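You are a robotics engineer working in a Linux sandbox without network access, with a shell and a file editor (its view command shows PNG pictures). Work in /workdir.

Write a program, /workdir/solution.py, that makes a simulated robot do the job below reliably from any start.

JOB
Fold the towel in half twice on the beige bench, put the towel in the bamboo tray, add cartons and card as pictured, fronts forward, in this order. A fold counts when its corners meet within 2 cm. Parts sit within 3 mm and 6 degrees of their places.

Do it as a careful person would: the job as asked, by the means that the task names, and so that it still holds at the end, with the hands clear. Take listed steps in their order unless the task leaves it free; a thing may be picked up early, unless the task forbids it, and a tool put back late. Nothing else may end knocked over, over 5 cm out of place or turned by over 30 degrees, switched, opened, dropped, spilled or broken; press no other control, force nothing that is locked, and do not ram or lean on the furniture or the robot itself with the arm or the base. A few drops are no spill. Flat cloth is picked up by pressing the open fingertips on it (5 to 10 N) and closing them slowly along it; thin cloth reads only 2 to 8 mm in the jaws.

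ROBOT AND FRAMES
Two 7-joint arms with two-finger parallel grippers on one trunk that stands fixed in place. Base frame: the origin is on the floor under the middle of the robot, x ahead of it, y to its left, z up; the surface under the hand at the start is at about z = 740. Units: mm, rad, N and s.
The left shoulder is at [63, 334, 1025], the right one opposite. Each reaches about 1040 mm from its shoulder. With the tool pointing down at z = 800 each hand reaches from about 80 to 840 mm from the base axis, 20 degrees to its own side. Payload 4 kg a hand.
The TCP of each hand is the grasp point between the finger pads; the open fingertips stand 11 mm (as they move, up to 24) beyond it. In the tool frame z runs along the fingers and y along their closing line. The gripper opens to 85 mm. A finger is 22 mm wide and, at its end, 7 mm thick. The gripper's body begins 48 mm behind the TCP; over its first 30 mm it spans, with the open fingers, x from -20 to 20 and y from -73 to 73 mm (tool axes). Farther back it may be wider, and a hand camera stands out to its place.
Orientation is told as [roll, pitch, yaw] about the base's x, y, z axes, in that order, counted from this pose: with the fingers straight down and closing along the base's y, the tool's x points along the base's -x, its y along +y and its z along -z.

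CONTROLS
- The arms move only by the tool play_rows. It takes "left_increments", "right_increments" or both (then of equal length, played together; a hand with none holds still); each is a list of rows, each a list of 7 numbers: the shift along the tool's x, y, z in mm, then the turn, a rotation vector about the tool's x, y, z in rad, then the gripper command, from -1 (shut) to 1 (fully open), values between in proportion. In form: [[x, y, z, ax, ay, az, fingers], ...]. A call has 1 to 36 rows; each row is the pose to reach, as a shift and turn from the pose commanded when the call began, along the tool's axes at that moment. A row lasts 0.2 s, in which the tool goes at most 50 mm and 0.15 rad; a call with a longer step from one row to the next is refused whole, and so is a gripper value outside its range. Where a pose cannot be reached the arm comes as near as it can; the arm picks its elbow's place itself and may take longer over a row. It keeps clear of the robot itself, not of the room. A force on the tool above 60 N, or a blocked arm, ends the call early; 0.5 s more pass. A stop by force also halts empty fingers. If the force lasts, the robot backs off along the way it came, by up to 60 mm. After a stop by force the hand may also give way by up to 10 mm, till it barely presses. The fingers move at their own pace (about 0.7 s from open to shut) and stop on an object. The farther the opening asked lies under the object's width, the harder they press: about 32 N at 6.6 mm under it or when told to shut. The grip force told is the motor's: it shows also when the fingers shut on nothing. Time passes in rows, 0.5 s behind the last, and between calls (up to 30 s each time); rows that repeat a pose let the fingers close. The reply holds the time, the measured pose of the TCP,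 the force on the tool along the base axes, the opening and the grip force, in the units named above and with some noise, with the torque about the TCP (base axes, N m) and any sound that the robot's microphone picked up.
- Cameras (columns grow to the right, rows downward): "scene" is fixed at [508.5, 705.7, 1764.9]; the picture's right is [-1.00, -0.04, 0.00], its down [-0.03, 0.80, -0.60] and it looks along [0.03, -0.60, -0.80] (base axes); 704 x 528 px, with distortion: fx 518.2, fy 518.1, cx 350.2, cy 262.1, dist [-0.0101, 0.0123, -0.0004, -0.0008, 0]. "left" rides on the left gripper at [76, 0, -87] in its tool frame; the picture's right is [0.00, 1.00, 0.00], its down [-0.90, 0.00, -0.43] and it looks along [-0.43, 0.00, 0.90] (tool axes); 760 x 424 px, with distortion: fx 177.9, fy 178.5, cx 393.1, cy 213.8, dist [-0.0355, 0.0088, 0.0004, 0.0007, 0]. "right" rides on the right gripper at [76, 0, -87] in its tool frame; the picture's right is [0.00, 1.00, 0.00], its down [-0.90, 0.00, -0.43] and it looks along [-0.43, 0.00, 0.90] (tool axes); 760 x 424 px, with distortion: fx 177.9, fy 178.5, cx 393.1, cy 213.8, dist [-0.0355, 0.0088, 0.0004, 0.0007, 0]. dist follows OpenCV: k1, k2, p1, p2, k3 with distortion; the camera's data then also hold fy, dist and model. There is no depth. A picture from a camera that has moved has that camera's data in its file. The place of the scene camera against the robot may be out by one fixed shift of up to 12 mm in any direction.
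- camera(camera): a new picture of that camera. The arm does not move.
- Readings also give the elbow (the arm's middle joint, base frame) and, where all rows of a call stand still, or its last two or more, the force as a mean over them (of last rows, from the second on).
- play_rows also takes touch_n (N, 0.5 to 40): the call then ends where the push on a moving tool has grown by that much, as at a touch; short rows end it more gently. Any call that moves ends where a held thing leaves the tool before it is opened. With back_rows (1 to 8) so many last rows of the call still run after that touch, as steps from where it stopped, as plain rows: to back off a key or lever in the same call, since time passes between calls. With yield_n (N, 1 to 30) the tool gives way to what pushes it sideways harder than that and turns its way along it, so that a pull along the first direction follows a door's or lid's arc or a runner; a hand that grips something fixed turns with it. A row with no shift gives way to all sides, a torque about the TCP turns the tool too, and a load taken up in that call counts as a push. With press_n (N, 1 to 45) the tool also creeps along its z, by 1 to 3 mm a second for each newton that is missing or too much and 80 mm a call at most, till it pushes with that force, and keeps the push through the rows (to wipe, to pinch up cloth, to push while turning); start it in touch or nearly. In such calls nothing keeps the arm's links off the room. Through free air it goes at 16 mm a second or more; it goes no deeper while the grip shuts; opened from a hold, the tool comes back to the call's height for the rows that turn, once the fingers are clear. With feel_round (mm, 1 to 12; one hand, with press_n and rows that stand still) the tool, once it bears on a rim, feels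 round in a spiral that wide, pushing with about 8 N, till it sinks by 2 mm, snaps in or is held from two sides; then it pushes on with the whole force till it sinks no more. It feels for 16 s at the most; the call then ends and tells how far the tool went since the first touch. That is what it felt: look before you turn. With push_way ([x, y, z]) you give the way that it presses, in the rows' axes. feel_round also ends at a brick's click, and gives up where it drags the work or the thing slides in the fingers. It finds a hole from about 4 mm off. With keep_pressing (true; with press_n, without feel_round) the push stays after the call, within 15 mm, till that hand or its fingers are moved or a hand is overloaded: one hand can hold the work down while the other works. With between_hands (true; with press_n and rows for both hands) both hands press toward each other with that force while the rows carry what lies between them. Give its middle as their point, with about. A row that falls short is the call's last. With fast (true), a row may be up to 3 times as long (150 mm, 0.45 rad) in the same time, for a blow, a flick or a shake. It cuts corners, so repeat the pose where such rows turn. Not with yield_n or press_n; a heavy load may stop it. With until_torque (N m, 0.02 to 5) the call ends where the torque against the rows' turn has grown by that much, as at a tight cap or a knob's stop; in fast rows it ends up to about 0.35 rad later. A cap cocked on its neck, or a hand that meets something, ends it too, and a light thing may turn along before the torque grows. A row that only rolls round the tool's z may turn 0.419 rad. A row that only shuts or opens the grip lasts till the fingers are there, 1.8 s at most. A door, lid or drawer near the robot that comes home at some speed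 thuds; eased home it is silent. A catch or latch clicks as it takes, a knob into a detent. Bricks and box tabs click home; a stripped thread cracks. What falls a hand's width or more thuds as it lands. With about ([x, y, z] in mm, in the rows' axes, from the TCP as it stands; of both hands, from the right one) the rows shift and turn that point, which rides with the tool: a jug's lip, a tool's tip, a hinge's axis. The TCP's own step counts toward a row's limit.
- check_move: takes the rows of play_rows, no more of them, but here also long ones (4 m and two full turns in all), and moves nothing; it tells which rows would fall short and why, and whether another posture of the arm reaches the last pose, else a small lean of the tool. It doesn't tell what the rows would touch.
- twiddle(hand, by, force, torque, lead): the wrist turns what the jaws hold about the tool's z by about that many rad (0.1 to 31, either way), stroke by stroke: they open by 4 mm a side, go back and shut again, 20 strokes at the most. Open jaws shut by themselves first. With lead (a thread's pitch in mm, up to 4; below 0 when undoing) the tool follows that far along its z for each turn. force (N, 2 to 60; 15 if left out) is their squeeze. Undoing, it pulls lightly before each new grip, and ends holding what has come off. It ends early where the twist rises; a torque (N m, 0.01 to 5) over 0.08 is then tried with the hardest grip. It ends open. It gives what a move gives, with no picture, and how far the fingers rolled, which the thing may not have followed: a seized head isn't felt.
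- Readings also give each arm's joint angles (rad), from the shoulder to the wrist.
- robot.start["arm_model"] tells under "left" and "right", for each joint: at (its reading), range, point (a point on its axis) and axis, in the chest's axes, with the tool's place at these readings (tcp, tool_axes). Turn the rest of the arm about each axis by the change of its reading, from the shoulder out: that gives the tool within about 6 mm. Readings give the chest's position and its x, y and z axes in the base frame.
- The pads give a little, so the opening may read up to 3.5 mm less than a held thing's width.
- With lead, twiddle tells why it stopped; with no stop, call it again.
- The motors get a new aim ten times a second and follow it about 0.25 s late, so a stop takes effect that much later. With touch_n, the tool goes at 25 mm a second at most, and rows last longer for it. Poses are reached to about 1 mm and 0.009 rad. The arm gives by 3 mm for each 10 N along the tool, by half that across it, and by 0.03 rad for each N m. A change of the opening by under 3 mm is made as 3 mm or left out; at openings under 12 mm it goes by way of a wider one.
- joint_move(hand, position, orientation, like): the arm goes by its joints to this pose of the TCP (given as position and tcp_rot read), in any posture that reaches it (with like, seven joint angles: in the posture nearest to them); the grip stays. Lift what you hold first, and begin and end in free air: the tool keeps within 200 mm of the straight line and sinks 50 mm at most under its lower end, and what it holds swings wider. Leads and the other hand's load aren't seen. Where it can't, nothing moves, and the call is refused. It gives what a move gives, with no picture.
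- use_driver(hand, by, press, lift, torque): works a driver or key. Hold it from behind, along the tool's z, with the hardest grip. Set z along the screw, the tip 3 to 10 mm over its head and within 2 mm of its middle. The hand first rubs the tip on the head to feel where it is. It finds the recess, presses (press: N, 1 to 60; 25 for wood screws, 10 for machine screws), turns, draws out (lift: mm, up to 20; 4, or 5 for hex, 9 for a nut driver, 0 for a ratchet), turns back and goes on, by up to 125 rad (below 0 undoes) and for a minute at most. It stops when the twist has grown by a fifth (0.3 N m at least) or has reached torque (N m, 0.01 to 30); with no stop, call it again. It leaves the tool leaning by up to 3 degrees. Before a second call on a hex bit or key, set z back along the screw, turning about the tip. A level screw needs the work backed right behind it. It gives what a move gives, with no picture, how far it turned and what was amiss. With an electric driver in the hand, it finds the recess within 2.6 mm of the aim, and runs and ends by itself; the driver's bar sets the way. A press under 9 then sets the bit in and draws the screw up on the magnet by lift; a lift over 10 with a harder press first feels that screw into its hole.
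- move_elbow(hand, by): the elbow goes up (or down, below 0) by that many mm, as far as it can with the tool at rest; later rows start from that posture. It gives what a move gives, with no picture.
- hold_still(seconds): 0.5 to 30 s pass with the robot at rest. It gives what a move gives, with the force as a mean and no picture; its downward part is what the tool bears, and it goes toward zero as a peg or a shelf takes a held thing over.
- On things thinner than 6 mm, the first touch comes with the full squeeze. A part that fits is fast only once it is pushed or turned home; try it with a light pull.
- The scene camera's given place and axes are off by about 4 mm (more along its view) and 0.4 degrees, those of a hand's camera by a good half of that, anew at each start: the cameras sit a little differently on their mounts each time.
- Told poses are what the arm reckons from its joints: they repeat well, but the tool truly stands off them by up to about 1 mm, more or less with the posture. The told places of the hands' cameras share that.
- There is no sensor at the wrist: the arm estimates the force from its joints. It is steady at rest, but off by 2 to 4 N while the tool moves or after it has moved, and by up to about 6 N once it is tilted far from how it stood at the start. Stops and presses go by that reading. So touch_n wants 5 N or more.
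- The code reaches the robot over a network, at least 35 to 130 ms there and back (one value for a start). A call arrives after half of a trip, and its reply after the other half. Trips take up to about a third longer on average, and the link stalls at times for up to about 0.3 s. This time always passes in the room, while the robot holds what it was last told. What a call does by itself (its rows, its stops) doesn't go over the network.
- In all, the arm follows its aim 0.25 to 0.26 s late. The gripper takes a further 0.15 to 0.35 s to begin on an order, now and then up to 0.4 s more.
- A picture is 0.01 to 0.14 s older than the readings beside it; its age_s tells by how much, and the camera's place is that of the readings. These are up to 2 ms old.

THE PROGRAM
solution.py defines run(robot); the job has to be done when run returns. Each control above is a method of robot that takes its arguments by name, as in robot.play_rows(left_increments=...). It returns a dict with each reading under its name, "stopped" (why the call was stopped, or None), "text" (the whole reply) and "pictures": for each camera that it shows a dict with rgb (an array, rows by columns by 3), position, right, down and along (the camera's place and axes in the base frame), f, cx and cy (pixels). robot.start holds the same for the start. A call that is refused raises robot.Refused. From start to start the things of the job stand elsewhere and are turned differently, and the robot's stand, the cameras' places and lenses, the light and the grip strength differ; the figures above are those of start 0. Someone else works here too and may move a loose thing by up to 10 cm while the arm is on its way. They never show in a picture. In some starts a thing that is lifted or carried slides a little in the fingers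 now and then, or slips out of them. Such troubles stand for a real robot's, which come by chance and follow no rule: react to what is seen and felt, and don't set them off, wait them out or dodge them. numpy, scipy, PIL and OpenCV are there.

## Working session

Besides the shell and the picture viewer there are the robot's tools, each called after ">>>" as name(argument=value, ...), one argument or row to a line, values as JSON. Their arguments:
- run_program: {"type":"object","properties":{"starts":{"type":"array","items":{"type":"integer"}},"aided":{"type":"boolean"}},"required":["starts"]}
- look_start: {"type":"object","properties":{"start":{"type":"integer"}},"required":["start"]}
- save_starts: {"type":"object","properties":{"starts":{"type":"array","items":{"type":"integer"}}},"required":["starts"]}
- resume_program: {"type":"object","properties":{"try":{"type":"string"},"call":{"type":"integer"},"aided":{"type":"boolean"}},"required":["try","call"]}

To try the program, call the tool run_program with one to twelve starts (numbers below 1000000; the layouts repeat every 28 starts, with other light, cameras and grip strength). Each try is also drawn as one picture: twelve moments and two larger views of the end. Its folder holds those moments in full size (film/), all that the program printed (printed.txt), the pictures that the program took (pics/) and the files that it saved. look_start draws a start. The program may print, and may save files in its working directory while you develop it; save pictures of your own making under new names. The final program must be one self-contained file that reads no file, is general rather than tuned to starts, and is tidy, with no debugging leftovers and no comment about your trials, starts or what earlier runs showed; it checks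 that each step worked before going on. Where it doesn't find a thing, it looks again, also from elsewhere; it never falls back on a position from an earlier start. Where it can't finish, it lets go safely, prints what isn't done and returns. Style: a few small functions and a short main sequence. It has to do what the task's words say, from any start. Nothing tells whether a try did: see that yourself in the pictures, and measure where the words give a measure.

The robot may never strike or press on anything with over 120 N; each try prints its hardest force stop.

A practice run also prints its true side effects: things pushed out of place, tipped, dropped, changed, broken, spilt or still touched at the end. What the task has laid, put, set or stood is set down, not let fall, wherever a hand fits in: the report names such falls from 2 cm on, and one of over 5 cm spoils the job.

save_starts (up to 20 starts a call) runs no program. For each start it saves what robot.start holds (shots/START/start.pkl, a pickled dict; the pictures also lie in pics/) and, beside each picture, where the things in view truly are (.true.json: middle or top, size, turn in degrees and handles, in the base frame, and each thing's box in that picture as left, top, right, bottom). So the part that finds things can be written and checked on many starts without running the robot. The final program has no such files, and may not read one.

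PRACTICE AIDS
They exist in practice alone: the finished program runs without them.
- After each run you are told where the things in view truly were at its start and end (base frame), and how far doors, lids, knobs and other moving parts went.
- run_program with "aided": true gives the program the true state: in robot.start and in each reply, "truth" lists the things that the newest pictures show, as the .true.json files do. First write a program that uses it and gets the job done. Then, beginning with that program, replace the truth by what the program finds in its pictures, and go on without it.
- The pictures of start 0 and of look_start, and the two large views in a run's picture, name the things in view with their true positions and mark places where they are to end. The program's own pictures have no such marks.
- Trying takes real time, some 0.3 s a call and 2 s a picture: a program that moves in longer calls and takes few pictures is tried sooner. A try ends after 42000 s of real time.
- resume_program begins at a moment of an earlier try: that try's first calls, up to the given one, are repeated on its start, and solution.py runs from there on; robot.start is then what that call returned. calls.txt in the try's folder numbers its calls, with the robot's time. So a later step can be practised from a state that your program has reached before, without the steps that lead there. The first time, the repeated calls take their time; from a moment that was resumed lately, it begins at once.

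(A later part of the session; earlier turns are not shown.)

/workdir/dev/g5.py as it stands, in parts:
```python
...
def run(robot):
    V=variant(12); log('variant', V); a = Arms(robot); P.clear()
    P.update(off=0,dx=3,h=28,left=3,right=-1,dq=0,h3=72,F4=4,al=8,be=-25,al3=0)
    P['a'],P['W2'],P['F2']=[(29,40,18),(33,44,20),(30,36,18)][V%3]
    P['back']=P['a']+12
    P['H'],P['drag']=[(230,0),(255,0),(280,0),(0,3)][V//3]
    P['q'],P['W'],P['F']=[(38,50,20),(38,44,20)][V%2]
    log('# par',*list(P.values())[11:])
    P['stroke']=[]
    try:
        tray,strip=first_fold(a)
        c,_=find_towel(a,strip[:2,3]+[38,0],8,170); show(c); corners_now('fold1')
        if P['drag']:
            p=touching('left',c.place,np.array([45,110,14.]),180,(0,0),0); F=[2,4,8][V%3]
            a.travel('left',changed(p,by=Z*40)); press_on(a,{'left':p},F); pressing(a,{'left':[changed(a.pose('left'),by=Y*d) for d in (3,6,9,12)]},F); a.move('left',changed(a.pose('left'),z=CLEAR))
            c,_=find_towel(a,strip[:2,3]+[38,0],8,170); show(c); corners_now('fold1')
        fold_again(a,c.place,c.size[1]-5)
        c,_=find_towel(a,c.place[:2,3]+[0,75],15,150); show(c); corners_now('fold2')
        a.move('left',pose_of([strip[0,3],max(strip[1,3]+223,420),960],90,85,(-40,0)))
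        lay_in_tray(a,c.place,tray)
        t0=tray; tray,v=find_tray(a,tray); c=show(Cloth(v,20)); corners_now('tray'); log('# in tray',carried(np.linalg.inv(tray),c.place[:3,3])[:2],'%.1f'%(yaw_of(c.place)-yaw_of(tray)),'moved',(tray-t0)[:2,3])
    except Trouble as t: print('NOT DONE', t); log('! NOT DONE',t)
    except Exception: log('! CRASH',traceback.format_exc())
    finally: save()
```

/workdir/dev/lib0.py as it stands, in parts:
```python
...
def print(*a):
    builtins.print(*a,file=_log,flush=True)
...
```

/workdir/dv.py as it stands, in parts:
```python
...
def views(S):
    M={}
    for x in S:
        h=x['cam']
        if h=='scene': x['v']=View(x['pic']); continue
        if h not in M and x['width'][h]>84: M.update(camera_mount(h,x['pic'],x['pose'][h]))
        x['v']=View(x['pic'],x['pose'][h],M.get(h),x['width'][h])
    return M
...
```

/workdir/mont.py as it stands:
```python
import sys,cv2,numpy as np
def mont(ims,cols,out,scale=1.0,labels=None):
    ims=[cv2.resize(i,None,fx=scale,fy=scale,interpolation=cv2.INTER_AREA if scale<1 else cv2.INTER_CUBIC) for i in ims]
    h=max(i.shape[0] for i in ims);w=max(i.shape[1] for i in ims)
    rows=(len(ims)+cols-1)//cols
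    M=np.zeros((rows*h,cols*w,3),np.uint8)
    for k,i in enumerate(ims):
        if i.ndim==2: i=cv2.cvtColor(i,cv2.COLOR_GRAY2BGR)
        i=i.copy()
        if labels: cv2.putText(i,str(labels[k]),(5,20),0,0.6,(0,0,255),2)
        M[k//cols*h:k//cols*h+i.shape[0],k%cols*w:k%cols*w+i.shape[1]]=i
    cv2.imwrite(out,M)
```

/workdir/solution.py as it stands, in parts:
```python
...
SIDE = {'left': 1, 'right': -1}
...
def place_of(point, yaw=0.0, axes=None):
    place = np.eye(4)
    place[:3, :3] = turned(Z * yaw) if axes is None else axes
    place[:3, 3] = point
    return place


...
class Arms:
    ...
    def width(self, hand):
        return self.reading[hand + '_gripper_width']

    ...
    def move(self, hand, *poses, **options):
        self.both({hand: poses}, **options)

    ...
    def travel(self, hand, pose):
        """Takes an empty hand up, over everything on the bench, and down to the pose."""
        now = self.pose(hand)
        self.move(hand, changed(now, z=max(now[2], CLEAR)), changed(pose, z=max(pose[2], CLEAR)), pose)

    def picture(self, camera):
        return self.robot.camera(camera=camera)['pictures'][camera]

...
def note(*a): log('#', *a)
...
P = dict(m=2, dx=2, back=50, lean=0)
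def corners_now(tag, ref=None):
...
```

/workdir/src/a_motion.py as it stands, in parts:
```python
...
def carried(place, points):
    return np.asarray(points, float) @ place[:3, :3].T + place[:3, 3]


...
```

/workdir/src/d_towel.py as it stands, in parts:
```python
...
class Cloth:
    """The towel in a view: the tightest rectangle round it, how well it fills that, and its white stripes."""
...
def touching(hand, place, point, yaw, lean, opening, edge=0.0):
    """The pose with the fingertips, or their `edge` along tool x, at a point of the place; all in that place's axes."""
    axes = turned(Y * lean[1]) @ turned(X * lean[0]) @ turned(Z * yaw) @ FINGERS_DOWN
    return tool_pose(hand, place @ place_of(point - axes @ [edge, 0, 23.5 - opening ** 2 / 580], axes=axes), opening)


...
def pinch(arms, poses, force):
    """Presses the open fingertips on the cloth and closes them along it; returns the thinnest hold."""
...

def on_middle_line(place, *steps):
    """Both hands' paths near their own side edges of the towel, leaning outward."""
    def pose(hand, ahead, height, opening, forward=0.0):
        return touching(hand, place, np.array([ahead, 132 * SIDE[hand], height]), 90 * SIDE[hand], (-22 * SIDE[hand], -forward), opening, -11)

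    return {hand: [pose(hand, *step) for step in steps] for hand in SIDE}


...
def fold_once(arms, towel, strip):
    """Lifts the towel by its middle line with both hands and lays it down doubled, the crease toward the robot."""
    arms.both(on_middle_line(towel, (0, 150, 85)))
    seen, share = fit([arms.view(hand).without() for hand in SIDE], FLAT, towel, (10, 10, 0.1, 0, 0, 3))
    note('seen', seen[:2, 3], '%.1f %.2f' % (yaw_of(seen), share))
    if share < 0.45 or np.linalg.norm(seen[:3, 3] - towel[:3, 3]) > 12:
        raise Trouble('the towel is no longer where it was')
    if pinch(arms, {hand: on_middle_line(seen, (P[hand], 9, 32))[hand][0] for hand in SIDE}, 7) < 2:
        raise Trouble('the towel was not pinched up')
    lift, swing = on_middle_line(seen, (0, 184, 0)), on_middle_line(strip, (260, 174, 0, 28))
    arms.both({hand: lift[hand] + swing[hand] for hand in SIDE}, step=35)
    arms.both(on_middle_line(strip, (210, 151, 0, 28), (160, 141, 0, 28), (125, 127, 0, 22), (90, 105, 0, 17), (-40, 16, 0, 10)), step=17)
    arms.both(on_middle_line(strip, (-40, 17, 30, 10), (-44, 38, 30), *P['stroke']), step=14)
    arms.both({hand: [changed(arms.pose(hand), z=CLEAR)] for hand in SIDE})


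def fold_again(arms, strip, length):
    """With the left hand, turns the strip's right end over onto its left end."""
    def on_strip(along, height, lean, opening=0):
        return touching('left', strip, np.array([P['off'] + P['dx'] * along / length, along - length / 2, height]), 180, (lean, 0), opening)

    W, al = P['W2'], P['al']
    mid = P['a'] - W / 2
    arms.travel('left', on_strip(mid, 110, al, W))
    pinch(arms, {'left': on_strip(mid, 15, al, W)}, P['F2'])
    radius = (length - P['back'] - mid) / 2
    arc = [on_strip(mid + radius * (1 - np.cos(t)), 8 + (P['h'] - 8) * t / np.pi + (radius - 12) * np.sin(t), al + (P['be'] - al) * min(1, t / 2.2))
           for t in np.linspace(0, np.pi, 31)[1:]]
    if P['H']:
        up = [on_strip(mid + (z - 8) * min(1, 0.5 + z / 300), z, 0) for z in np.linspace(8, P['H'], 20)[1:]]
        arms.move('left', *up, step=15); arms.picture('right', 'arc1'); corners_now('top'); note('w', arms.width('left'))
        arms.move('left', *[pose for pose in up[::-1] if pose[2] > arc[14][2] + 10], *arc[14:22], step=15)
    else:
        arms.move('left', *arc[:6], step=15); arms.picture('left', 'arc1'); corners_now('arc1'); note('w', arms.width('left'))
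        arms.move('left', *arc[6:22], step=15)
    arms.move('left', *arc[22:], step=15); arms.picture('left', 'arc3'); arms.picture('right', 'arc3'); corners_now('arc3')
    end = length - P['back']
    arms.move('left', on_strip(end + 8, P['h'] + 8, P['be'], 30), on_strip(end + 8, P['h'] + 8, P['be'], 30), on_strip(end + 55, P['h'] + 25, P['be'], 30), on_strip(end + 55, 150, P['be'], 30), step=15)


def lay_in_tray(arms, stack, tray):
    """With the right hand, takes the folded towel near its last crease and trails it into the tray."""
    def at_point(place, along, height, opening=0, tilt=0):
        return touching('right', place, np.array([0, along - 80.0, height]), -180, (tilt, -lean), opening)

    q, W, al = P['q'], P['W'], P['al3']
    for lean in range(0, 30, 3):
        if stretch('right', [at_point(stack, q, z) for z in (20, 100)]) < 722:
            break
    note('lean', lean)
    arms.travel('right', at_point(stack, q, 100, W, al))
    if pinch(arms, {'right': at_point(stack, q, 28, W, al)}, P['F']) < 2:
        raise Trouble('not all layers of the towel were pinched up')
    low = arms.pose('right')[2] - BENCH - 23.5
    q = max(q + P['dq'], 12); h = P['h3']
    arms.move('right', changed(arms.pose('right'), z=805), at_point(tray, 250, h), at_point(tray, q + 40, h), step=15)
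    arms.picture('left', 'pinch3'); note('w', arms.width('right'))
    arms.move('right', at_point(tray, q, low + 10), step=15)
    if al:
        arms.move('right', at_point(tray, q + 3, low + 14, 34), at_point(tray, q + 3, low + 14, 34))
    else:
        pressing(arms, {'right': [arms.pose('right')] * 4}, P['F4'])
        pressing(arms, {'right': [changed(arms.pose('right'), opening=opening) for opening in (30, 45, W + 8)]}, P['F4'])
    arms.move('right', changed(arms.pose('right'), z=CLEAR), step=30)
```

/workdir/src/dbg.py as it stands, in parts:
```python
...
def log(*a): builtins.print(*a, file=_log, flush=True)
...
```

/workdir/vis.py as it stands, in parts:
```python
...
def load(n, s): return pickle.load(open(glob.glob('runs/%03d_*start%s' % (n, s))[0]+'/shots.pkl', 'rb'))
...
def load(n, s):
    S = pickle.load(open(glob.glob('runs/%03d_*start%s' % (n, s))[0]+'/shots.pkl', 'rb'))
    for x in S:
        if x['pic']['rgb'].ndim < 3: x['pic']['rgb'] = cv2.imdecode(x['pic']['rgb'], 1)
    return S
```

```bash
cd /workdir; cat src/e_items.py; cat dev/f2.py; cat dv.py ms.py t_c.py; cat logs.sh; ls runs | tail -5; cat shots/0/*scene*.true.json | head -80
```

```text
# ---------------------------------------------------------------- the cartons and the card

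CARRY = 790.0
LOOKOUTS = [(480, -330, 1040), (600, -400, 980), (400, -420, 980), (600, -220, 980), (400, -130, 1020)]


def lookout(arms, point, yaw=-90.0, back=0.0):
    """The right hand's view with the tool at the point, or that far behind it as seen from the camera."""
    pose = tool_pose('right', place_of(point + back * heading(yaw), axes=axes_of(pose_of(point, yaw, 85))), 85)
    arms.travel('right', within_reach('right', pose, 715))
    return arms.view('right')


def find_tray(arms, guess=None):
    """The tray's place, and the view from right above it."""
    lookouts = [np.array(spot, float) for spot in LOOKOUTS]
    for _ in range(8):
        view = lookout(arms, lookouts[0] if guess is None else carried(guess, [20, -60, 230]))
        tray = tray_in(view.without(), guess)
        if tray is not None and guess is not None and np.linalg.norm(tray[:3, 3] - guess[:3, 3]) < 40:
            return tray, view
        lookouts, guess = lookouts[1:] + lookouts[:1], tray
    raise Trouble('the tray was not found')


def examine(arms, item, place):
    """Looks closely at an item; returns its place, turned so that its front is its -y, or None."""
    turns = (0, 90, 180, 270) if item is WASH else (0, 180)
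    facing = nearest_turn(yaw_of(place) + 90, -90, 180) if item is CARD else -90
    scores = np.zeros(len(turns))
    for yaw in (facing, facing - 180, facing):
        view = lookout(arms, at(place[:3, 3], 940 if item is WASH else CLEAR), yaw, -75 if item is CARD else 50)
        overlap, seen = next(iter(sightings(view, item)), (0, None))
        if overlap < 0.5:
            return None
        seen = standing([view], item, seen)[0]
        seen = place_of(seen[:3, 3], nearest_turn(yaw_of(seen), yaw_of(place), turns[1]))
        scores = scores * (np.linalg.norm(seen[:3, 3] - place[:3, 3]) < 8) + front_scores(view, item, seen, turns)
        place = seen
        if np.diff(np.sort(scores))[-1] > 0.07:
            return place @ place_of([0, 0, 0], turns[np.argmax(scores)])
    return None


def find_item(arms, item, view):
    """The item's place, from what the view and, if need be, further views suggest."""
    for spot in LOOKOUTS:
        for overlap, guess in sightings(view, item)[:2]:
            place = examine(arms, item, guess) if overlap > 0.35 else None
            if place is not None:
                return place
        view = lookout(arms, np.array(spot, float))
    raise Trouble('the %s was not found standing' % item.name)


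def holding(item, place, grasp, opening, rise=0.0):
    """The right hand's pose with the item at the place, raised by so much; `grasp` is the item's place in the tool."""
    return changed(tool_pose('right', place @ np.linalg.inv(grasp), opening), by=Z * rise)


def choose_grasp(item, places):
    """From above by front and back, leaning only as much as the arm's reach asks."""
    def grasp(lean):
        return np.linalg.inv(place_of(Z * (item.size[2] - item.hold), axes=turned(Y * lean) @ FINGERS_DOWN))

    def cost(lean):
        return max(stretch('right', [holding(item, place, grasp(lean), 0, 35) for place in places]), 720) + abs(lean) / 20

    return grasp(min(range(-15, 16, 5), key=cost))


def pick(arms, item, place, grasp):
    """Grips the item gently; returns its place in the tool."""
    depth = item.size[1]
    arms.travel('right', holding(item, place, grasp, 85, item.hold + 30))
    view = arms.view('right')
    seen, share = fit([view], item.shape(item.rest[1]), place, (0.5 if item is CARD else 3, 3, 0.3, 0, 0, 2))
    if share < 0.45 or np.linalg.norm(seen[:3, 3] - place[:3, 3]) > 5:
        raise Trouble('the %s is no longer where it was' % item.name)
    arms.move('right', holding(item, seen, grasp, depth + 20, item.hold + 30))
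    if arms.feel('right', holding(item, seen, grasp, depth + 20)):
        raise Trouble('the fingers met something at the %s' % item.name)
    arms.grip('right', max(depth - 4, 0))
    if abs(arms.width('right') - depth) > min(depth / 2, 2.5):
        raise Trouble('the %s is not between the fingers' % item.name)
    held = np.linalg.inv(tool_place(arms.pose('right'))) @ seen
    return place_of([held[0, 3], 0, held[2, 3]], axes=grasp[:3, :3])


def way_round(start, goal, obstacles):
    """The corner of the shortest way with one corner that keeps off the (point, radius) obstacles, or None."""
    def free(a, b):
        line = np.linspace(a, b, 30)
        return all(np.linalg.norm(line - point, axis=1).min() >= min(radius, np.linalg.norm(start - point) - 1)
                   for point, radius in obstacles)

    corners = [np.array([x, y]) for x in np.arange(max(start[0], goal[0]), min(start[0], goal[0]) - 250, -20)
               for y in np.linspace(start[1], goal[1], 9)]
    corners.sort(key=lambda corner: np.linalg.norm(corner - start) + np.linalg.norm(corner - goal))
    return next((corner for corner in corners if free(start, corner) and free(corner, goal)), None)


def carry(arms, item, grasp, goal, others):
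    """Lifts the held item and takes it to above the goal, round the other items or else over them."""
    now = arms.pose('right')
    start = (tool_place(now) @ grasp)[:3, 3]
    corner = way_round(start[:2], goal[:2, 3], [(place[:2, 3], item.radius + other.radius + 12) for other, place in others])
    foot = CARRY if corner is not None else max(place[2, 3] + other.size[2] for other, place in others) + 12
    lifted, over = changed(now, by=Z * (foot - start[2])), holding(item, goal, grasp, now[6], foot - goal[2, 3])
    arms.move('right', lifted, step=15)
    middle = (lifted + over) / 2
    middle[:2] = middle[:2] if corner is None else corner
    arms.move('right', middle, over, step=25)


def aim(arms, item, grasp, tray, nudge):
    """Holds the item just over its seat, by what the camera sees of both; returns grasp and tray as seen."""
    for _ in range(4):
        over = holding(item, tray @ place_of(nudge) @ item.seat, grasp, arms.opening['right'], item.sunk + 7)
        arms.move('right', over, step=15)
        view, tool = arms.view('right'), tool_place(arms.pose('right'))
        seen, share = fit([view], item.shape(), tool @ grasp, (4, 0.7, 4, 0.2, 1.5, 0.3))
        if share < 0.4:
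            raise Trouble('the %s is not seen in the fingers' % item.name)
        grasp = np.linalg.inv(tool) @ seen
        tray = tray_in(view.without(carried(seen, item.shape()[0][1])), tray)
        if tray is None:
            raise Trouble('the tray is no longer where it was')
        if np.linalg.norm((np.linalg.inv(tray @ place_of(nudge) @ item.seat) @ seen)[:2, 3]) < 0.6:
            break
    return grasp, tray


def insert(arms, item, grasp, tray):
    """Lowers the held item till it stands on the floor of its seat; returns the tray's place."""
    for nudge in ((0, 0), (0, 0), (1, 0), (-1, 0), (0, 1.5), (0, -1.5), (1.5, 1.5), (-1.5, -1.5)):
        nudge = np.array([*nudge, 0.0])
        grasp, tray = aim(arms, item, grasp, tray, nudge)
        arms.feel('right', holding(item, tray @ place_of(nudge) @ item.seat, grasp, arms.opening['right'], -6))
        if (tool_place(arms.pose('right')) @ grasp)[2, 3] < BENCH + TRAY_FLOOR + 6:
            return tray
        arms.move('right', changed(arms.pose('right'), by=Z * 8))
    raise Trouble('the %s does not go into its seat' % item.name)


def let_go(arms, item):
    arms.grip('right', item.size[1] + 20)
    arms.move('right', changed(arms.pose('right'), by=Z * (item.hold + 35)), step=20)


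def is_seated(view, item, tray):
    seat = tray @ item.seat
    seen, share = fit([view], item.shape(item.sunk), seat, (4, 4, 2, 0, 0, 4))
    return share > 0.5 and np.linalg.norm(seen[:3, 3] - seat[:3, 3]) < 4


def add_item(arms, item, tray):
    """Stands one item in its seat; returns the tray's place."""
    why = None
    for attempt in range(6):
        tray, view = find_tray(arms, tray)
        if attempt and is_seated(view, item, tray):
            return tray
        place = find_item(arms, item, view)
        others = [(other, tray @ other.seat if ITEMS.index(other) < ITEMS.index(item) else find_rough(view, other))
                  for other in ITEMS if other is not item]
        others = [(other, where) for other, where in others if where is not None]
        grasp = choose_grasp(item, [place, tray @ item.seat])
        try:
            grasp = pick(arms, item, place, grasp)
            carry(arms, item, grasp, tray @ item.seat, others)
            tray = insert(arms, item, grasp, tray)
        except Trouble as trouble:
            why = trouble
            note('trouble', trouble)
            if arms.opening['right'] < item.size[1] and arms.width('right') > item.size[1] - min(item.size[1] / 2, 2.5):
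                carry(arms, item, grasp, place, others)
                arms.feel('right', holding(item, place, grasp, arms.opening['right'], -4))
        let_go(arms, item)
    raise Trouble(why)


def find_rough(view, item):
    overlap, place = next(iter(sightings(view, item)), (0, None))
    return place if overlap > 0.3 else None


ITEMS = [WASH, CREAM, CARD]

traced('find_tray','examine','front_scores','pick','aim','insert','is_seated','way_round','camera_mount','add_item')
def run(robot):
    log('variant', variant(12)); a = Arms(robot)
    try:
        a.both({'left': [PARKED['left']], 'right': [pose_of(LOOKOUTS[0], -90, 85)]})
        tray = None
        for item in ITEMS: tray = add_item(a, item, tray)
    except Trouble as t: print('NOT DONE', t)
    finally: save()
import glob as _g
exec(''.join(open(f).read() for f in sorted(_g.glob('src/[a-f]_*.py'))))
from vis import load, th
from mont import mont
np.set_printoptions(precision=2,suppress=True,linewidth=200)
def views(S):
    M={}
    for x in S:
        h=x['cam']
        if h=='scene': x['v']=View(x['pic']); continue
        if h not in M and x['width'][h]>84: M.update(camera_mount(h,x['pic'],x['pose'][h]))
        x['v']=View(x['pic'],x['pose'][h],M.get(h),x['width'][h])
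    return M
def note(*a): pass
def draw(v,shape,pl,crop=None,sc=3,reach=2.5):
    uv=np.vstack([v.pixels(carried(pl,p[1])) for p in shape])
    x0,y0=np.maximum(uv.min(0)-12,0).astype(int); x1,y1=(uv.max(0)+12).astype(int)
    if crop: x0,y0,x1,y1=crop
    im=cv2.resize(np.nan_to_num(v.rgb[y0:y1,x0:x1,::-1]).astype('u1'),None,fx=sc,fy=sc,interpolation=cv2.INTER_CUBIC).copy()
    for part in shape:
        m,n,aim,st,_=edge_marks(v,part,pl,reach); uv=v.pixels(carried(pl,m))
        for q,w,k in zip(uv,aim,st):
            cv2.circle(im,tuple(((q-[x0,y0]+.5)*sc).astype(int)),1,(0,0,255),-1)
            if k>0: cv2.circle(im,tuple(((w-[x0,y0]+.5)*sc).astype(int)),1,(0,255,0),-1)
    return im
import sys
from mont import *
from vis import *
# ms.py runno starts cams tags scale [x0 y0 x1 y1 [cols]]   (tag '#3' = index)
n=int(sys.argv[1]); cam=sys.argv[3]; tags=sys.argv[4].split(','); sc=float(sys.argv[5]); crop=(slice(None),slice(None))
if len(sys.argv)>9: x0,y0,x1,y1=map(int,sys.argv[6:10]); crop=(slice(y0,y1),slice(x0,x1))
ims=[];lab=[]
for s in sys.argv[2].split(','):
    S=load(n,s)
    for t in tags:
        k=[S[int(t[1:])]] if t[0]=='#' else [x for x in S if t in x['tag'] and x['cam'] in cam.split(',')]
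        ims.append(k[-1]['pic']['rgb'][crop][...,::-1] if k else np.zeros((10,10,3),np.uint8)); lab.append(s+' '+t)
mont(ims,int(sys.argv[10]) if len(sys.argv)>10 else len(tags),'v/m.png',sc,lab)
exec(open('dv.py').read())
import sys,glob,re
run=int(sys.argv[1]); ims=[];lab=[]
ds=sorted(glob.glob('runs/%03d_*/log.txt'%run),key=lambda f:int(re.search(r'variant (\d+)',open(f).read()).group(1)))
for f in ds:
    s=int(re.search(r'start(\d+)',f).group(1)); S=load(run,s); views(S)
    i=[i for i,x in enumerate(S) if x['tag']=='pinch3']
    ks=[[x for x in (S[:i[0]] if i else S) if x['cam']=='left'][-1],S[-1]]
    if not any(x['tag']=='arc3' for x in S): continue
    for x in ks:
        v=x['v']; c=Cloth(v,15)
        pts=grid(place_of(at(c.place[:3,3],760)),np.arange(120,-120,-.8),np.arange(120,-120,-.8))
        im=np.nan_to_num(v.flat(v.rgb,pts))[...,::-1]
        ims.append(np.clip(im*1.15,0,255).astype('u1')); lab.append('%d'%s)
mont(ims,6,'v/m.png',1,lab)
#!/bin/bash
# logs of the last run_program call; optional grep pattern
n=${2:-$(ls -d runs/* | tail -1 | sed 's/runs\/\([0-9]*\)_.*/\1/')}
for d in $(grep -H '^variant' runs/${n}_*/log.txt | sort -t' ' -k2n | cut -d: -f1); do echo "== $d"; grep -E "${1:-.}" $d; done
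024_start20
024_start21
024_start23
024_start24
024_start25cat: 'shots/0/*scene*.true.json': No such file or directory
```

View /workdir/v/m.png

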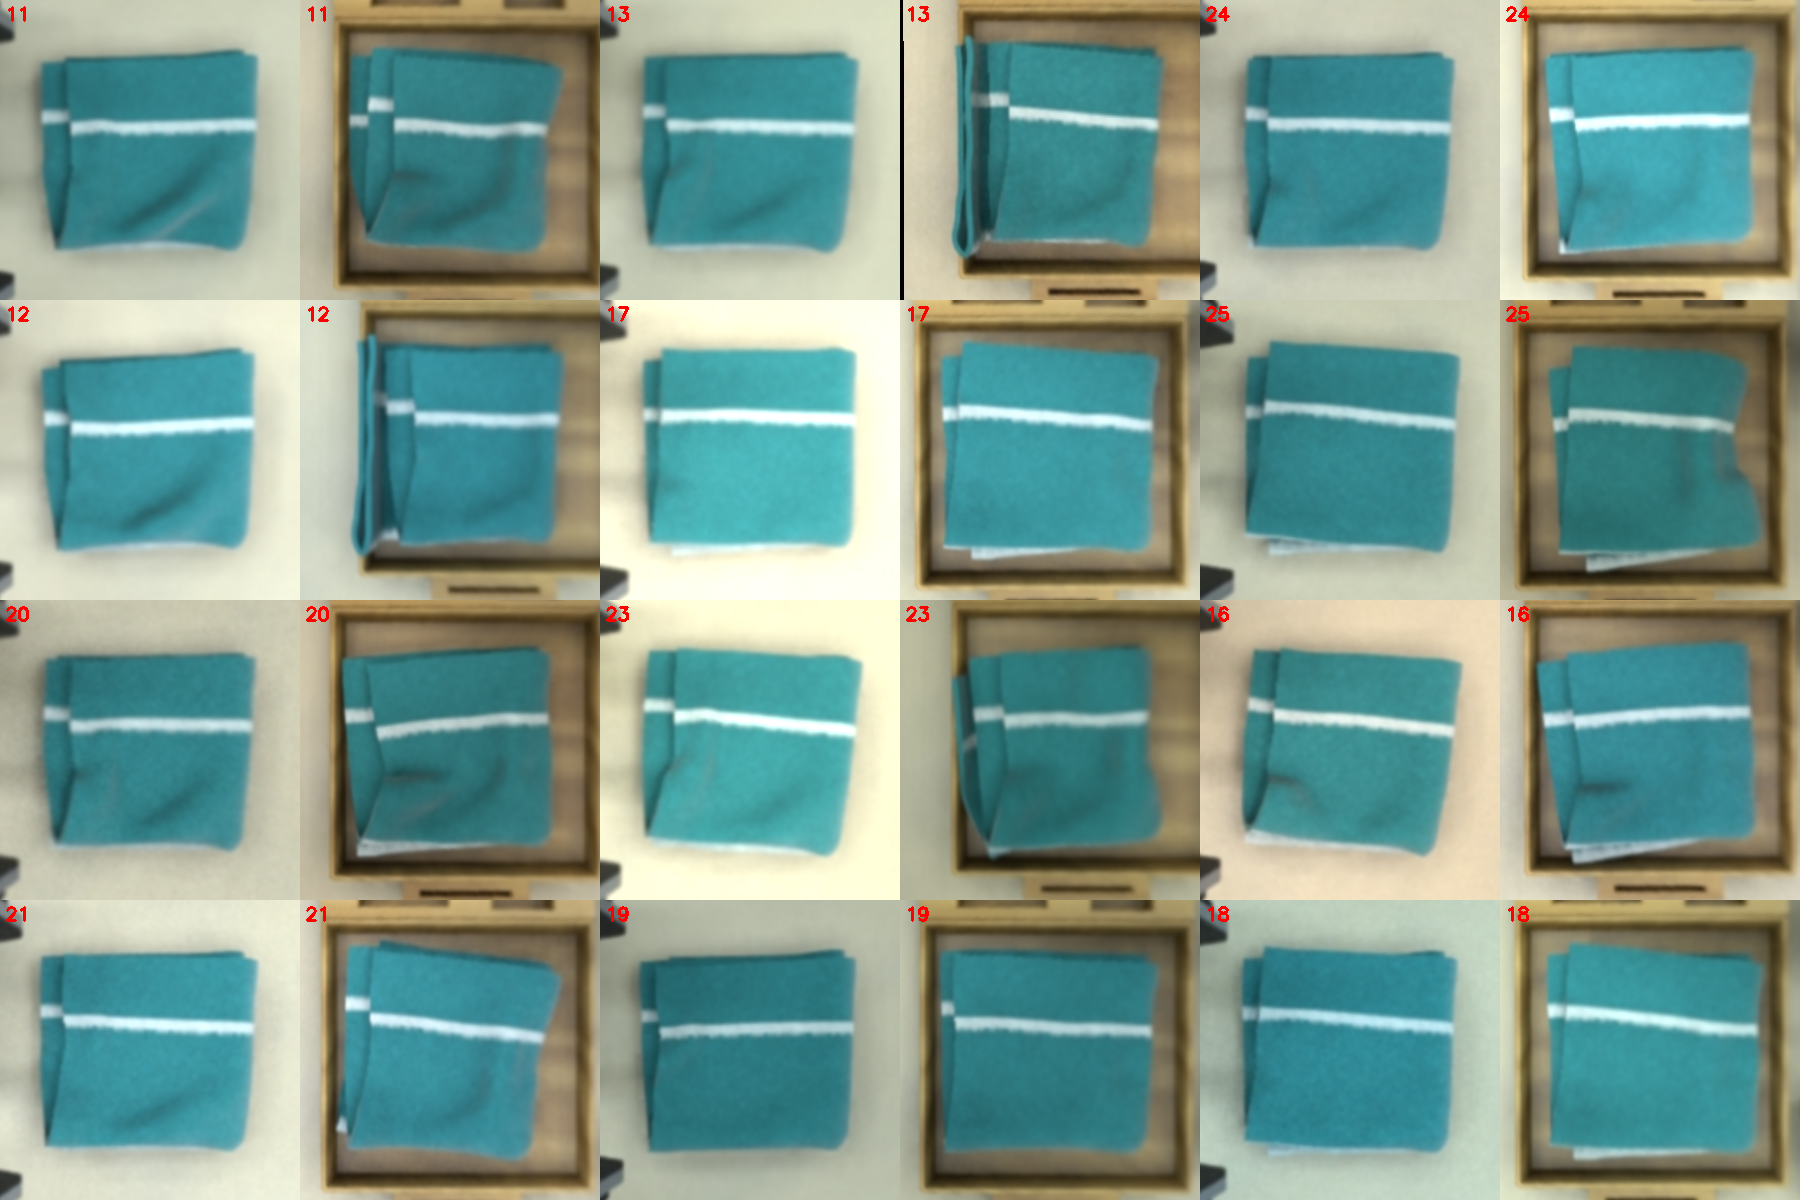

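```bash
cd /workdir; cat vis.py | head -40; cat > t_f.py <<'E'
exec(open('dv.py').read())
import sys,glob,re
np.set_printoptions(precision=0,suppress=True,linewidth=200)
def O(x):
    T=x['truth']; T=T.get('things',[]) if isinstance(T,dict) else (T or [])
    t=[t for t in T if t['name']=='towel' and 'own_corners' in t]
    return np.array(t[0]['own_corners'],float) if t else None
for run in map(int,sys.argv[1:]):
  for f in sorted(glob.glob('runs/%03d_*/log.txt'%run),key=lambda f:int(re.search(r'variant (\d+)',open(f).read()).group(1))):
    s=int(re.search(r'start(\d+)',f).group(1)); S=load(run,s)
    i=[i for i,x in enumerate(S) if x['tag'] in('arc1','arc3')]
    if not i: continue
    b=[x for x in S[:i[0]] if x['cam']=='left'][-1]; views(S); c=Cloth(b['v'],8)
    h=S[i[-1]]; j=[k for k,x in enumerate(S) if x['tag']=='pinch3']
    e=[x for x in (S[:j[0]] if j else S) if x['cam']=='left'][-1]
    A,B,C=O(b),O(h),O(e)
    if A is None or B is None or C is None: continue
    inv=np.linalg.inv(c.place); L=lambda p:carried(inv,p)[...,:2]
    A,B,C=L(A),L(B),L(C)
    f_=lambda v:'(%3.0f,%3.0f)'%tuple(v)
    print(run,'%2d'%s,'sz',f_(c.size),'O0',f_(A[0]),'O1',f_(A[1]),'O2-O1',f_(A[2]-A[1]),'| O0 moved',f_(B[0]-A[0]),f_(C[0]-B[0]),'| O1-O0',f_(C[1]-C[0]),'O2-O1',f_(C[2]-C[1]),'hand',f_(L(h['pose']['left'][:3])))
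E
python3 t_f.py 22 23 24
```

```text
import numpy as np, cv2, pickle, glob
def project(P, pic):
    P = np.asarray(P, float); d = P - np.array(pic['position'])
    z = d @ np.array(pic['along']); x = d @ np.array(pic['right']) / z; y = d @ np.array(pic['down']) / z
    k1,k2,p1,p2,k3 = pic['dist']; r2 = x*x+y*y; k = 1+r2*(k1+r2*(k2+r2*k3))
    return np.stack([pic['f']*(x*k+2*p1*x*y+p2*(r2+2*x*x))+pic['cx'], pic['fy']*(y*k+p1*(r2+2*y*y)+2*p2*x*y)+pic['cy']], -1), z
def ortho(pic, c, z, hw, hh, res=1.0, yaw=0):
    # picture up = +x, left = +y
    a = np.arange(hh, -hh, -res); b = np.arange(hw, -hw, -res); A, B = np.meshgrid(a, b, indexing='ij')
    cs, sn = np.cos(np.radians(yaw)), np.sin(np.radians(yaw))
    P = np.stack([c[0]+A*cs-B*sn, c[1]+A*sn+B*cs, np.full_like(A, z)], -1)
    uv, zz = project(P, pic); uv[zz < 1] = -10
    return cv2.remap(pic['rgb'], uv[..., 0].astype('f4'), uv[..., 1].astype('f4'), cv2.INTER_CUBIC)
def load(n, s): return pickle.load(open(glob.glob('runs/%03d_*start%s' % (n, s))[0]+'/shots.pkl', 'rb'))
def th(T, name, key='centre'):
    T = T['things'] if isinstance(T, dict) else T
    return next((t for t in T if t['name'] == name and key in t), None)
def load(n, s):
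    S = pickle.load(open(glob.glob('runs/%03d_*start%s' % (n, s))[0]+'/shots.pkl', 'rb'))
    for x in S:
        if x['pic']['rgb'].ndim < 3: x['pic']['rgb'] = cv2.imdecode(x['pic']['rgb'], 1)
    return S
22 10 sz (167,326) O0 ( 72,162) O1 ( 71,-157) O2-O1 (  3,  0) | O0 moved (  0,-14) (  0,  0) | O1-O0 ( -7, 17) O2-O1 (  2, 21) hand ( -0,138)
22  9 sz (167,326) O0 ( 70,165) O1 ( 76,-153) O2-O1 ( -4, -6) | O0 moved (  2,-15) (  1, -1) | O1-O0 (  0,  6) O2-O1 ( -6, 26) hand ( -1,131)
22  6 sz (168,324) O0 ( 71,162) O1 ( 74,-157) O2-O1 (  3,  1) | O0 moved ( -5, -9) (  3, -2) | O1-O0 ( -3, 17) O2-O1 ( -0, 15) hand ( -0,141)
22  7 sz (166,332) O0 ( 72,166) O1 ( 79,-152) O2-O1 (-16,-12) | O0 moved (  1,-18) (  0,  0) | O1-O0 (  5, 15) O2-O1 (-23, 28) hand ( -1,136)
22  1 sz (166,327) O0 ( 69,165) O1 ( 73,-153) O2-O1 ( -3, -4) | O0 moved (  0,-16) (  1,  0) | O1-O0 ( -1,  4) O2-O1 ( -5, 23) hand ( -1,147)
22  8 sz (164,325) O0 ( 70,165) O1 ( 77,-153) O2-O1 ( -7, -6) | O0 moved (  2,-17) (  0,  0) | O1-O0 (  4,  8) O2-O1 (-14, 26) hand (  1,138)
22  4 sz (168,324) O0 ( 73,160) O1 ( 75,-157) O2-O1 (  4, -0) | O0 moved ( -0,-10) (  1, -1) | O1-O0 ( -6, 16) O2-O1 (  0, 14) hand ( -0,149)
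22  5 sz (168,325) O0 ( 72,162) O1 ( 73,-156) O2-O1 (  3,  0) | O0 moved (  1,-21) (  1,  0) | O1-O0 (-10, 26) O2-O1 (  4, 16) hand ( -1,142)
22  0 sz (165,332) O0 ( 71,168) O1 ( 79,-150) O2-O1 (-14,-12) | O0 moved (  2,-13) (  0,  0) | O1-O0 ( 48,-161) O2-O1 (-88,189) hand (  0,155)
22 14 sz (169,325) O0 ( 72,165) O1 ( 72,-154) O2-O1 (  5,  1) | O0 moved (  2,-19) (  1,  0) | O1-O0 (  3, 15) O2-O1 ( -8, 17) hand ( -0,146)
22 15 sz (170,331) O0 ( 71,168) O1 ( 84,-150) O2-O1 (-23,-12) | O0 moved (  3,-15) (  0,  0) | O1-O0 ( 49,-156) O2-O1 (-91,189) hand (  0,159)
22  3 sz (166,327) O0 ( 68,164) O1 ( 72,-153) O2-O1 ( -4, -6) | O0 moved (  1,-19) (  2,  0) | O1-O0 (-12,  5) O2-O1 (-13, 26) hand ( -0,149)
23 15 sz (166,328) O0 ( 70,164) O1 ( 71,-155) O2-O1 (  4,  0) | O0 moved (  0,-15) (  0,  0) | O1-O0 ( 21,-83) O2-O1 (-22,101) hand (  3,130)
23  5 sz (168,324) O0 ( 71,163) O1 ( 72,-155) O2-O1 (  2, -3) | O0 moved (  2,-15) (  0,  0) | O1-O0 ( -2, -9) O2-O1 (  1, 19) hand (  2,125)
23  7 sz (167,327) O0 ( 72,160) O1 ( 71,-157) O2-O1 (  2, -1) | O0 moved ( -3,-12) (  0,  0) | O1-O0 (  9, -1) O2-O1 ( -2, 17) hand (  4,132)
23  0 sz (171,329) O0 ( 72,158) O1 ( 57,-161) O2-O1 ( 24,  8) | O0 moved ( -1,-15) (  2,  0) | O1-O0 (-10, -5) O2-O1 ( 14, 11) hand (  4,131)
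23 14 sz (165,333) O0 ( 73,166) O1 ( 69,-152) O2-O1 (  3, -0) | O0 moved (  1,-18) (  0,  0) | O1-O0 ( -2,-11) O2-O1 ( -1, 15) hand (  4,131)
23 10 sz (168,324) O0 ( 71,161) O1 ( 74,-158) O2-O1 (  2,  1) | O0 moved (  0,-12) (  1,  0) | O1-O0 (  2, -1) O2-O1 (  1, 17) hand (  4,131)
23  1 sz (168,326) O0 ( 67,163) O1 ( 70,-154) O2-O1 (  4,  0) | O0 moved (  0,-12) (  0,  0) | O1-O0 (  7,-13) O2-O1 ( -1, 16) hand (  4,136)
23  4 sz (175,328) O0 ( 75,153) O1 ( 56,-166) O2-O1 ( 32, 13) | O0 moved (  1,-17) (  0,  0) | O1-O0 (-10, 10) O2-O1 ( 14, 11) hand (  3,133)
23  6 sz (167,328) O0 ( 71,163) O1 ( 71,-156) O2-O1 (  4,  0) | O0 moved (  0,-14) (  1,  0) | O1-O0 ( 39,-169) O2-O1 (-55,180) hand (  3,138)
23  3 sz (168,323) O0 ( 67,161) O1 ( 71,-158) O2-O1 (  1, -1) | O0 moved ( -0,-14) (  1,  1) | O1-O0 ( 18,-46) O2-O1 (-36, 55) hand (  2,133)
23  9 sz (165,330) O0 ( 72,164) O1 ( 72,-154) O2-O1 (  2,  0) | O0 moved ( -1,-18) (  0,  0) | O1-O0 (  4,-10) O2-O1 ( -1, 17) hand (  4,134)
23  8 sz (175,331) O0 ( 70,150) O1 ( 52,-168) O2-O1 ( 37, 17) | O0 moved (  1,-10) (  0,  0) | O1-O0 (-18,  6) O2-O1 ( 33,  2) hand (  4,140)
24 11 sz (169,325) O0 ( 73,162) O1 ( 72,-157) O2-O1 (  6,  0) | O0 moved (  1,-18) (  0,  0) | O1-O0 ( -2, -3) O2-O1 (  1, 21) hand (  2,128)
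24 13 sz (166,328) O0 ( 68,163) O1 ( 69,-155) O2-O1 (  4,  1) | O0 moved (  1,-19) (  1,  0) | O1-O0 (  0, -2) O2-O1 (  4, 19) hand (  2,127)
24 24 sz (166,327) O0 ( 68,162) O1 ( 69,-156) O2-O1 (  4,  1) | O0 moved (  1,-15) (  0,  0) | O1-O0 (  3,-15) O2-O1 ( -1, 19) hand (  3,130)
24 12 sz (166,328) O0 ( 71,164) O1 ( 70,-155) O2-O1 (  3,  1) | O0 moved ( -4,-19) (  1,  0) | O1-O0 ( -3, -6) O2-O1 ( -2, 19) hand (  2,132)
24 17 sz (167,327) O0 ( 71,163) O1 ( 72,-157) O2-O1 (  5,  1) | O0 moved (  0,-15) (  1,  0) | O1-O0 ( 10,  4) O2-O1 ( -7, 16) hand (  3,126)
24 25 sz (167,325) O0 ( 70,160) O1 ( 73,-158) O2-O1 (  4,  1) | O0 moved (  0,-11) (  0,  0) | O1-O0 ( 17,  0) O2-O1 (-10, 18) hand (  3,128)
24 20 sz (168,324) O0 ( 70,163) O1 ( 70,-156) O2-O1 (  7,  1) | O0 moved (  2,-16) (  1, -0) | O1-O0 ( -1,-14) O2-O1 (  2, 21) hand (  3,127)
24 23 sz (166,331) O0 ( 67,166) O1 ( 70,-153) O2-O1 (  4,  0) | O0 moved (  1,-18) (  0,  0) | O1-O0 (  7,-11) O2-O1 ( -0, 23) hand (  2,128)
24 16 sz (167,328) O0 ( 72,163) O1 ( 69,-155) O2-O1 (  4,  0) | O0 moved (  0,-16) (  1,  0) | O1-O0 (  1,-15) O2-O1 ( -0, 21) hand (  2,129)
24 21 sz (167,330) O0 ( 70,163) O1 ( 72,-155) O2-O1 (  3, -1) | O0 moved (  0,-17) (  0,  0) | O1-O0 (  5,  0) O2-O1 ( -1, 19) hand (  3,133)
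24 19 sz (165,327) O0 ( 71,163) O1 ( 74,-155) O2-O1 (  3, -0) | O0 moved (  2,-20) (  0,  0) | O1-O0 ( -7,  9) O2-O1 (  6, 14) hand (  2,127)
24 18 sz (166,326) O0 ( 68,163) O1 ( 72,-156) O2-O1 (  6,  1) | O0 moved (  1,-16) (  0,  0) | O1-O0 ( 15,  1) O2-O1 ( -7, 17) hand (  3,129)
```

```bash
cd /workdir; python3 - <<'E'
s=open('src/d_towel.py').read()
s=s.replace('''def on_middle_line(place, *steps):
    """Both hands' paths near their own side edges of the towel, leaning outward."""
    def pose(hand, ahead, height, opening, forward=0.0):
        return touching(hand, place, np.array([ahead, 132 * SIDE[hand], height]), 90 * SIDE[hand], (-22 * SIDE[hand], -forward), opening, -11)
''','''def on_middle_line(place, *steps):
    """Both hands' paths near their own side edges of the towel, leaning outward."""
    def pose(hand, ahead, height, opening, forward=0.0, twist=0.0):
        spot = place @ place_of([ahead, 132 * SIDE[hand], height], twist)
        return touching(hand, spot, np.zeros(3), 90 * SIDE[hand], (-22 * SIDE[hand], -forward), opening, -11)
''')
s=s.replace("(P[hand], 9, 32))","(P[hand], 9, 32, 0, P['phi']))")
s=s.replace("radius = (length - P['back'] - mid) / 2","radius = (322 - P['back'] - mid) / 2").replace("end = length - P['back']","end = 322 - P['back']")
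s=s.replace('''def lay_in_tray(''','''def fold_middle(arms, strip):
    def on_strip(along, height, lean=0, opening=0):
        return touching('left', strip, np.array([P['off'], along, height]), 180, (lean, 0), opening)

    W, be = P['W2'], P['be']
    arms.travel('left', on_strip(P['mid'], 110, 0, W))
    pinch(arms, {'left': on_strip(P['mid'], 15, 0, W)}, P['F2'])
    arms.move('left', on_strip(0, 190), step=20); arms.picture('right', 'arc1'); corners_now('top'); note('w', arms.width('left'))
    arms.move('left', on_strip(260, 180, 28), step=35)
    arms.move('left', on_strip(210, 155, 28), on_strip(160, 145, 28), on_strip(125, 131, 28), on_strip(90, 110, 30), on_strip(-30, P['h'], be), step=17)
    arms.picture('right', 'arc3'); corners_now('held')
    arms.move('left', on_strip(-30, P['h'] + 4, be, 34), on_strip(-30, P['h'] + 4, be, 34), on_strip(-50, P['h'] + 30, be, 34), on_strip(-50, 150, be, 34), step=14)


def lay_in_tray(''')
open('src/d_towel.py','w').write(s)
g=open('dev/g5.py').read()
a=g.index("    P['a'],P['W2']"); b=g.index("    log('# par'")
g=g[:a]+'''    P['phi']=[-12,-12,-24,-24,-35,-35][V] if V<6 else 0
    if V<6: P['W2'],P['F2']=40,18
    else: P['W2'],P['F2']=[40,50,60][V%3],18; P['be'],P['h']=(15,20) if V<9 else (35,28)
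    P.update(a=29,back=41,H=0,drag=0,mid=4,q=38,W=54,F=20)
'''+g[b:]
g=g.replace("*list(P.values())[11:])","P['phi'],P['W2'],P['be'])")
g=g.replace("        fold_again(a,c.place,c.size[1]-5)","        fold_again(a,c.place,c.size[1]-5) if V<6 else fold_middle(a,c.place)")
open('dev/g6.py','w').write(g)
E
cat build.sh; ./build.sh g6; python3 -c "import ast;ast.parse(open('solution.py').read())"
```

```text
#!/bin/bash
cat src/[a-f]_*.py src/dbg.py dev/$1.py > solution.py; rm -f /tmp/variant_*; python3 -m pyflakes solution.py 2>/dev/null; python3 -c "import ast;ast.parse(open('solution.py').read())"
```

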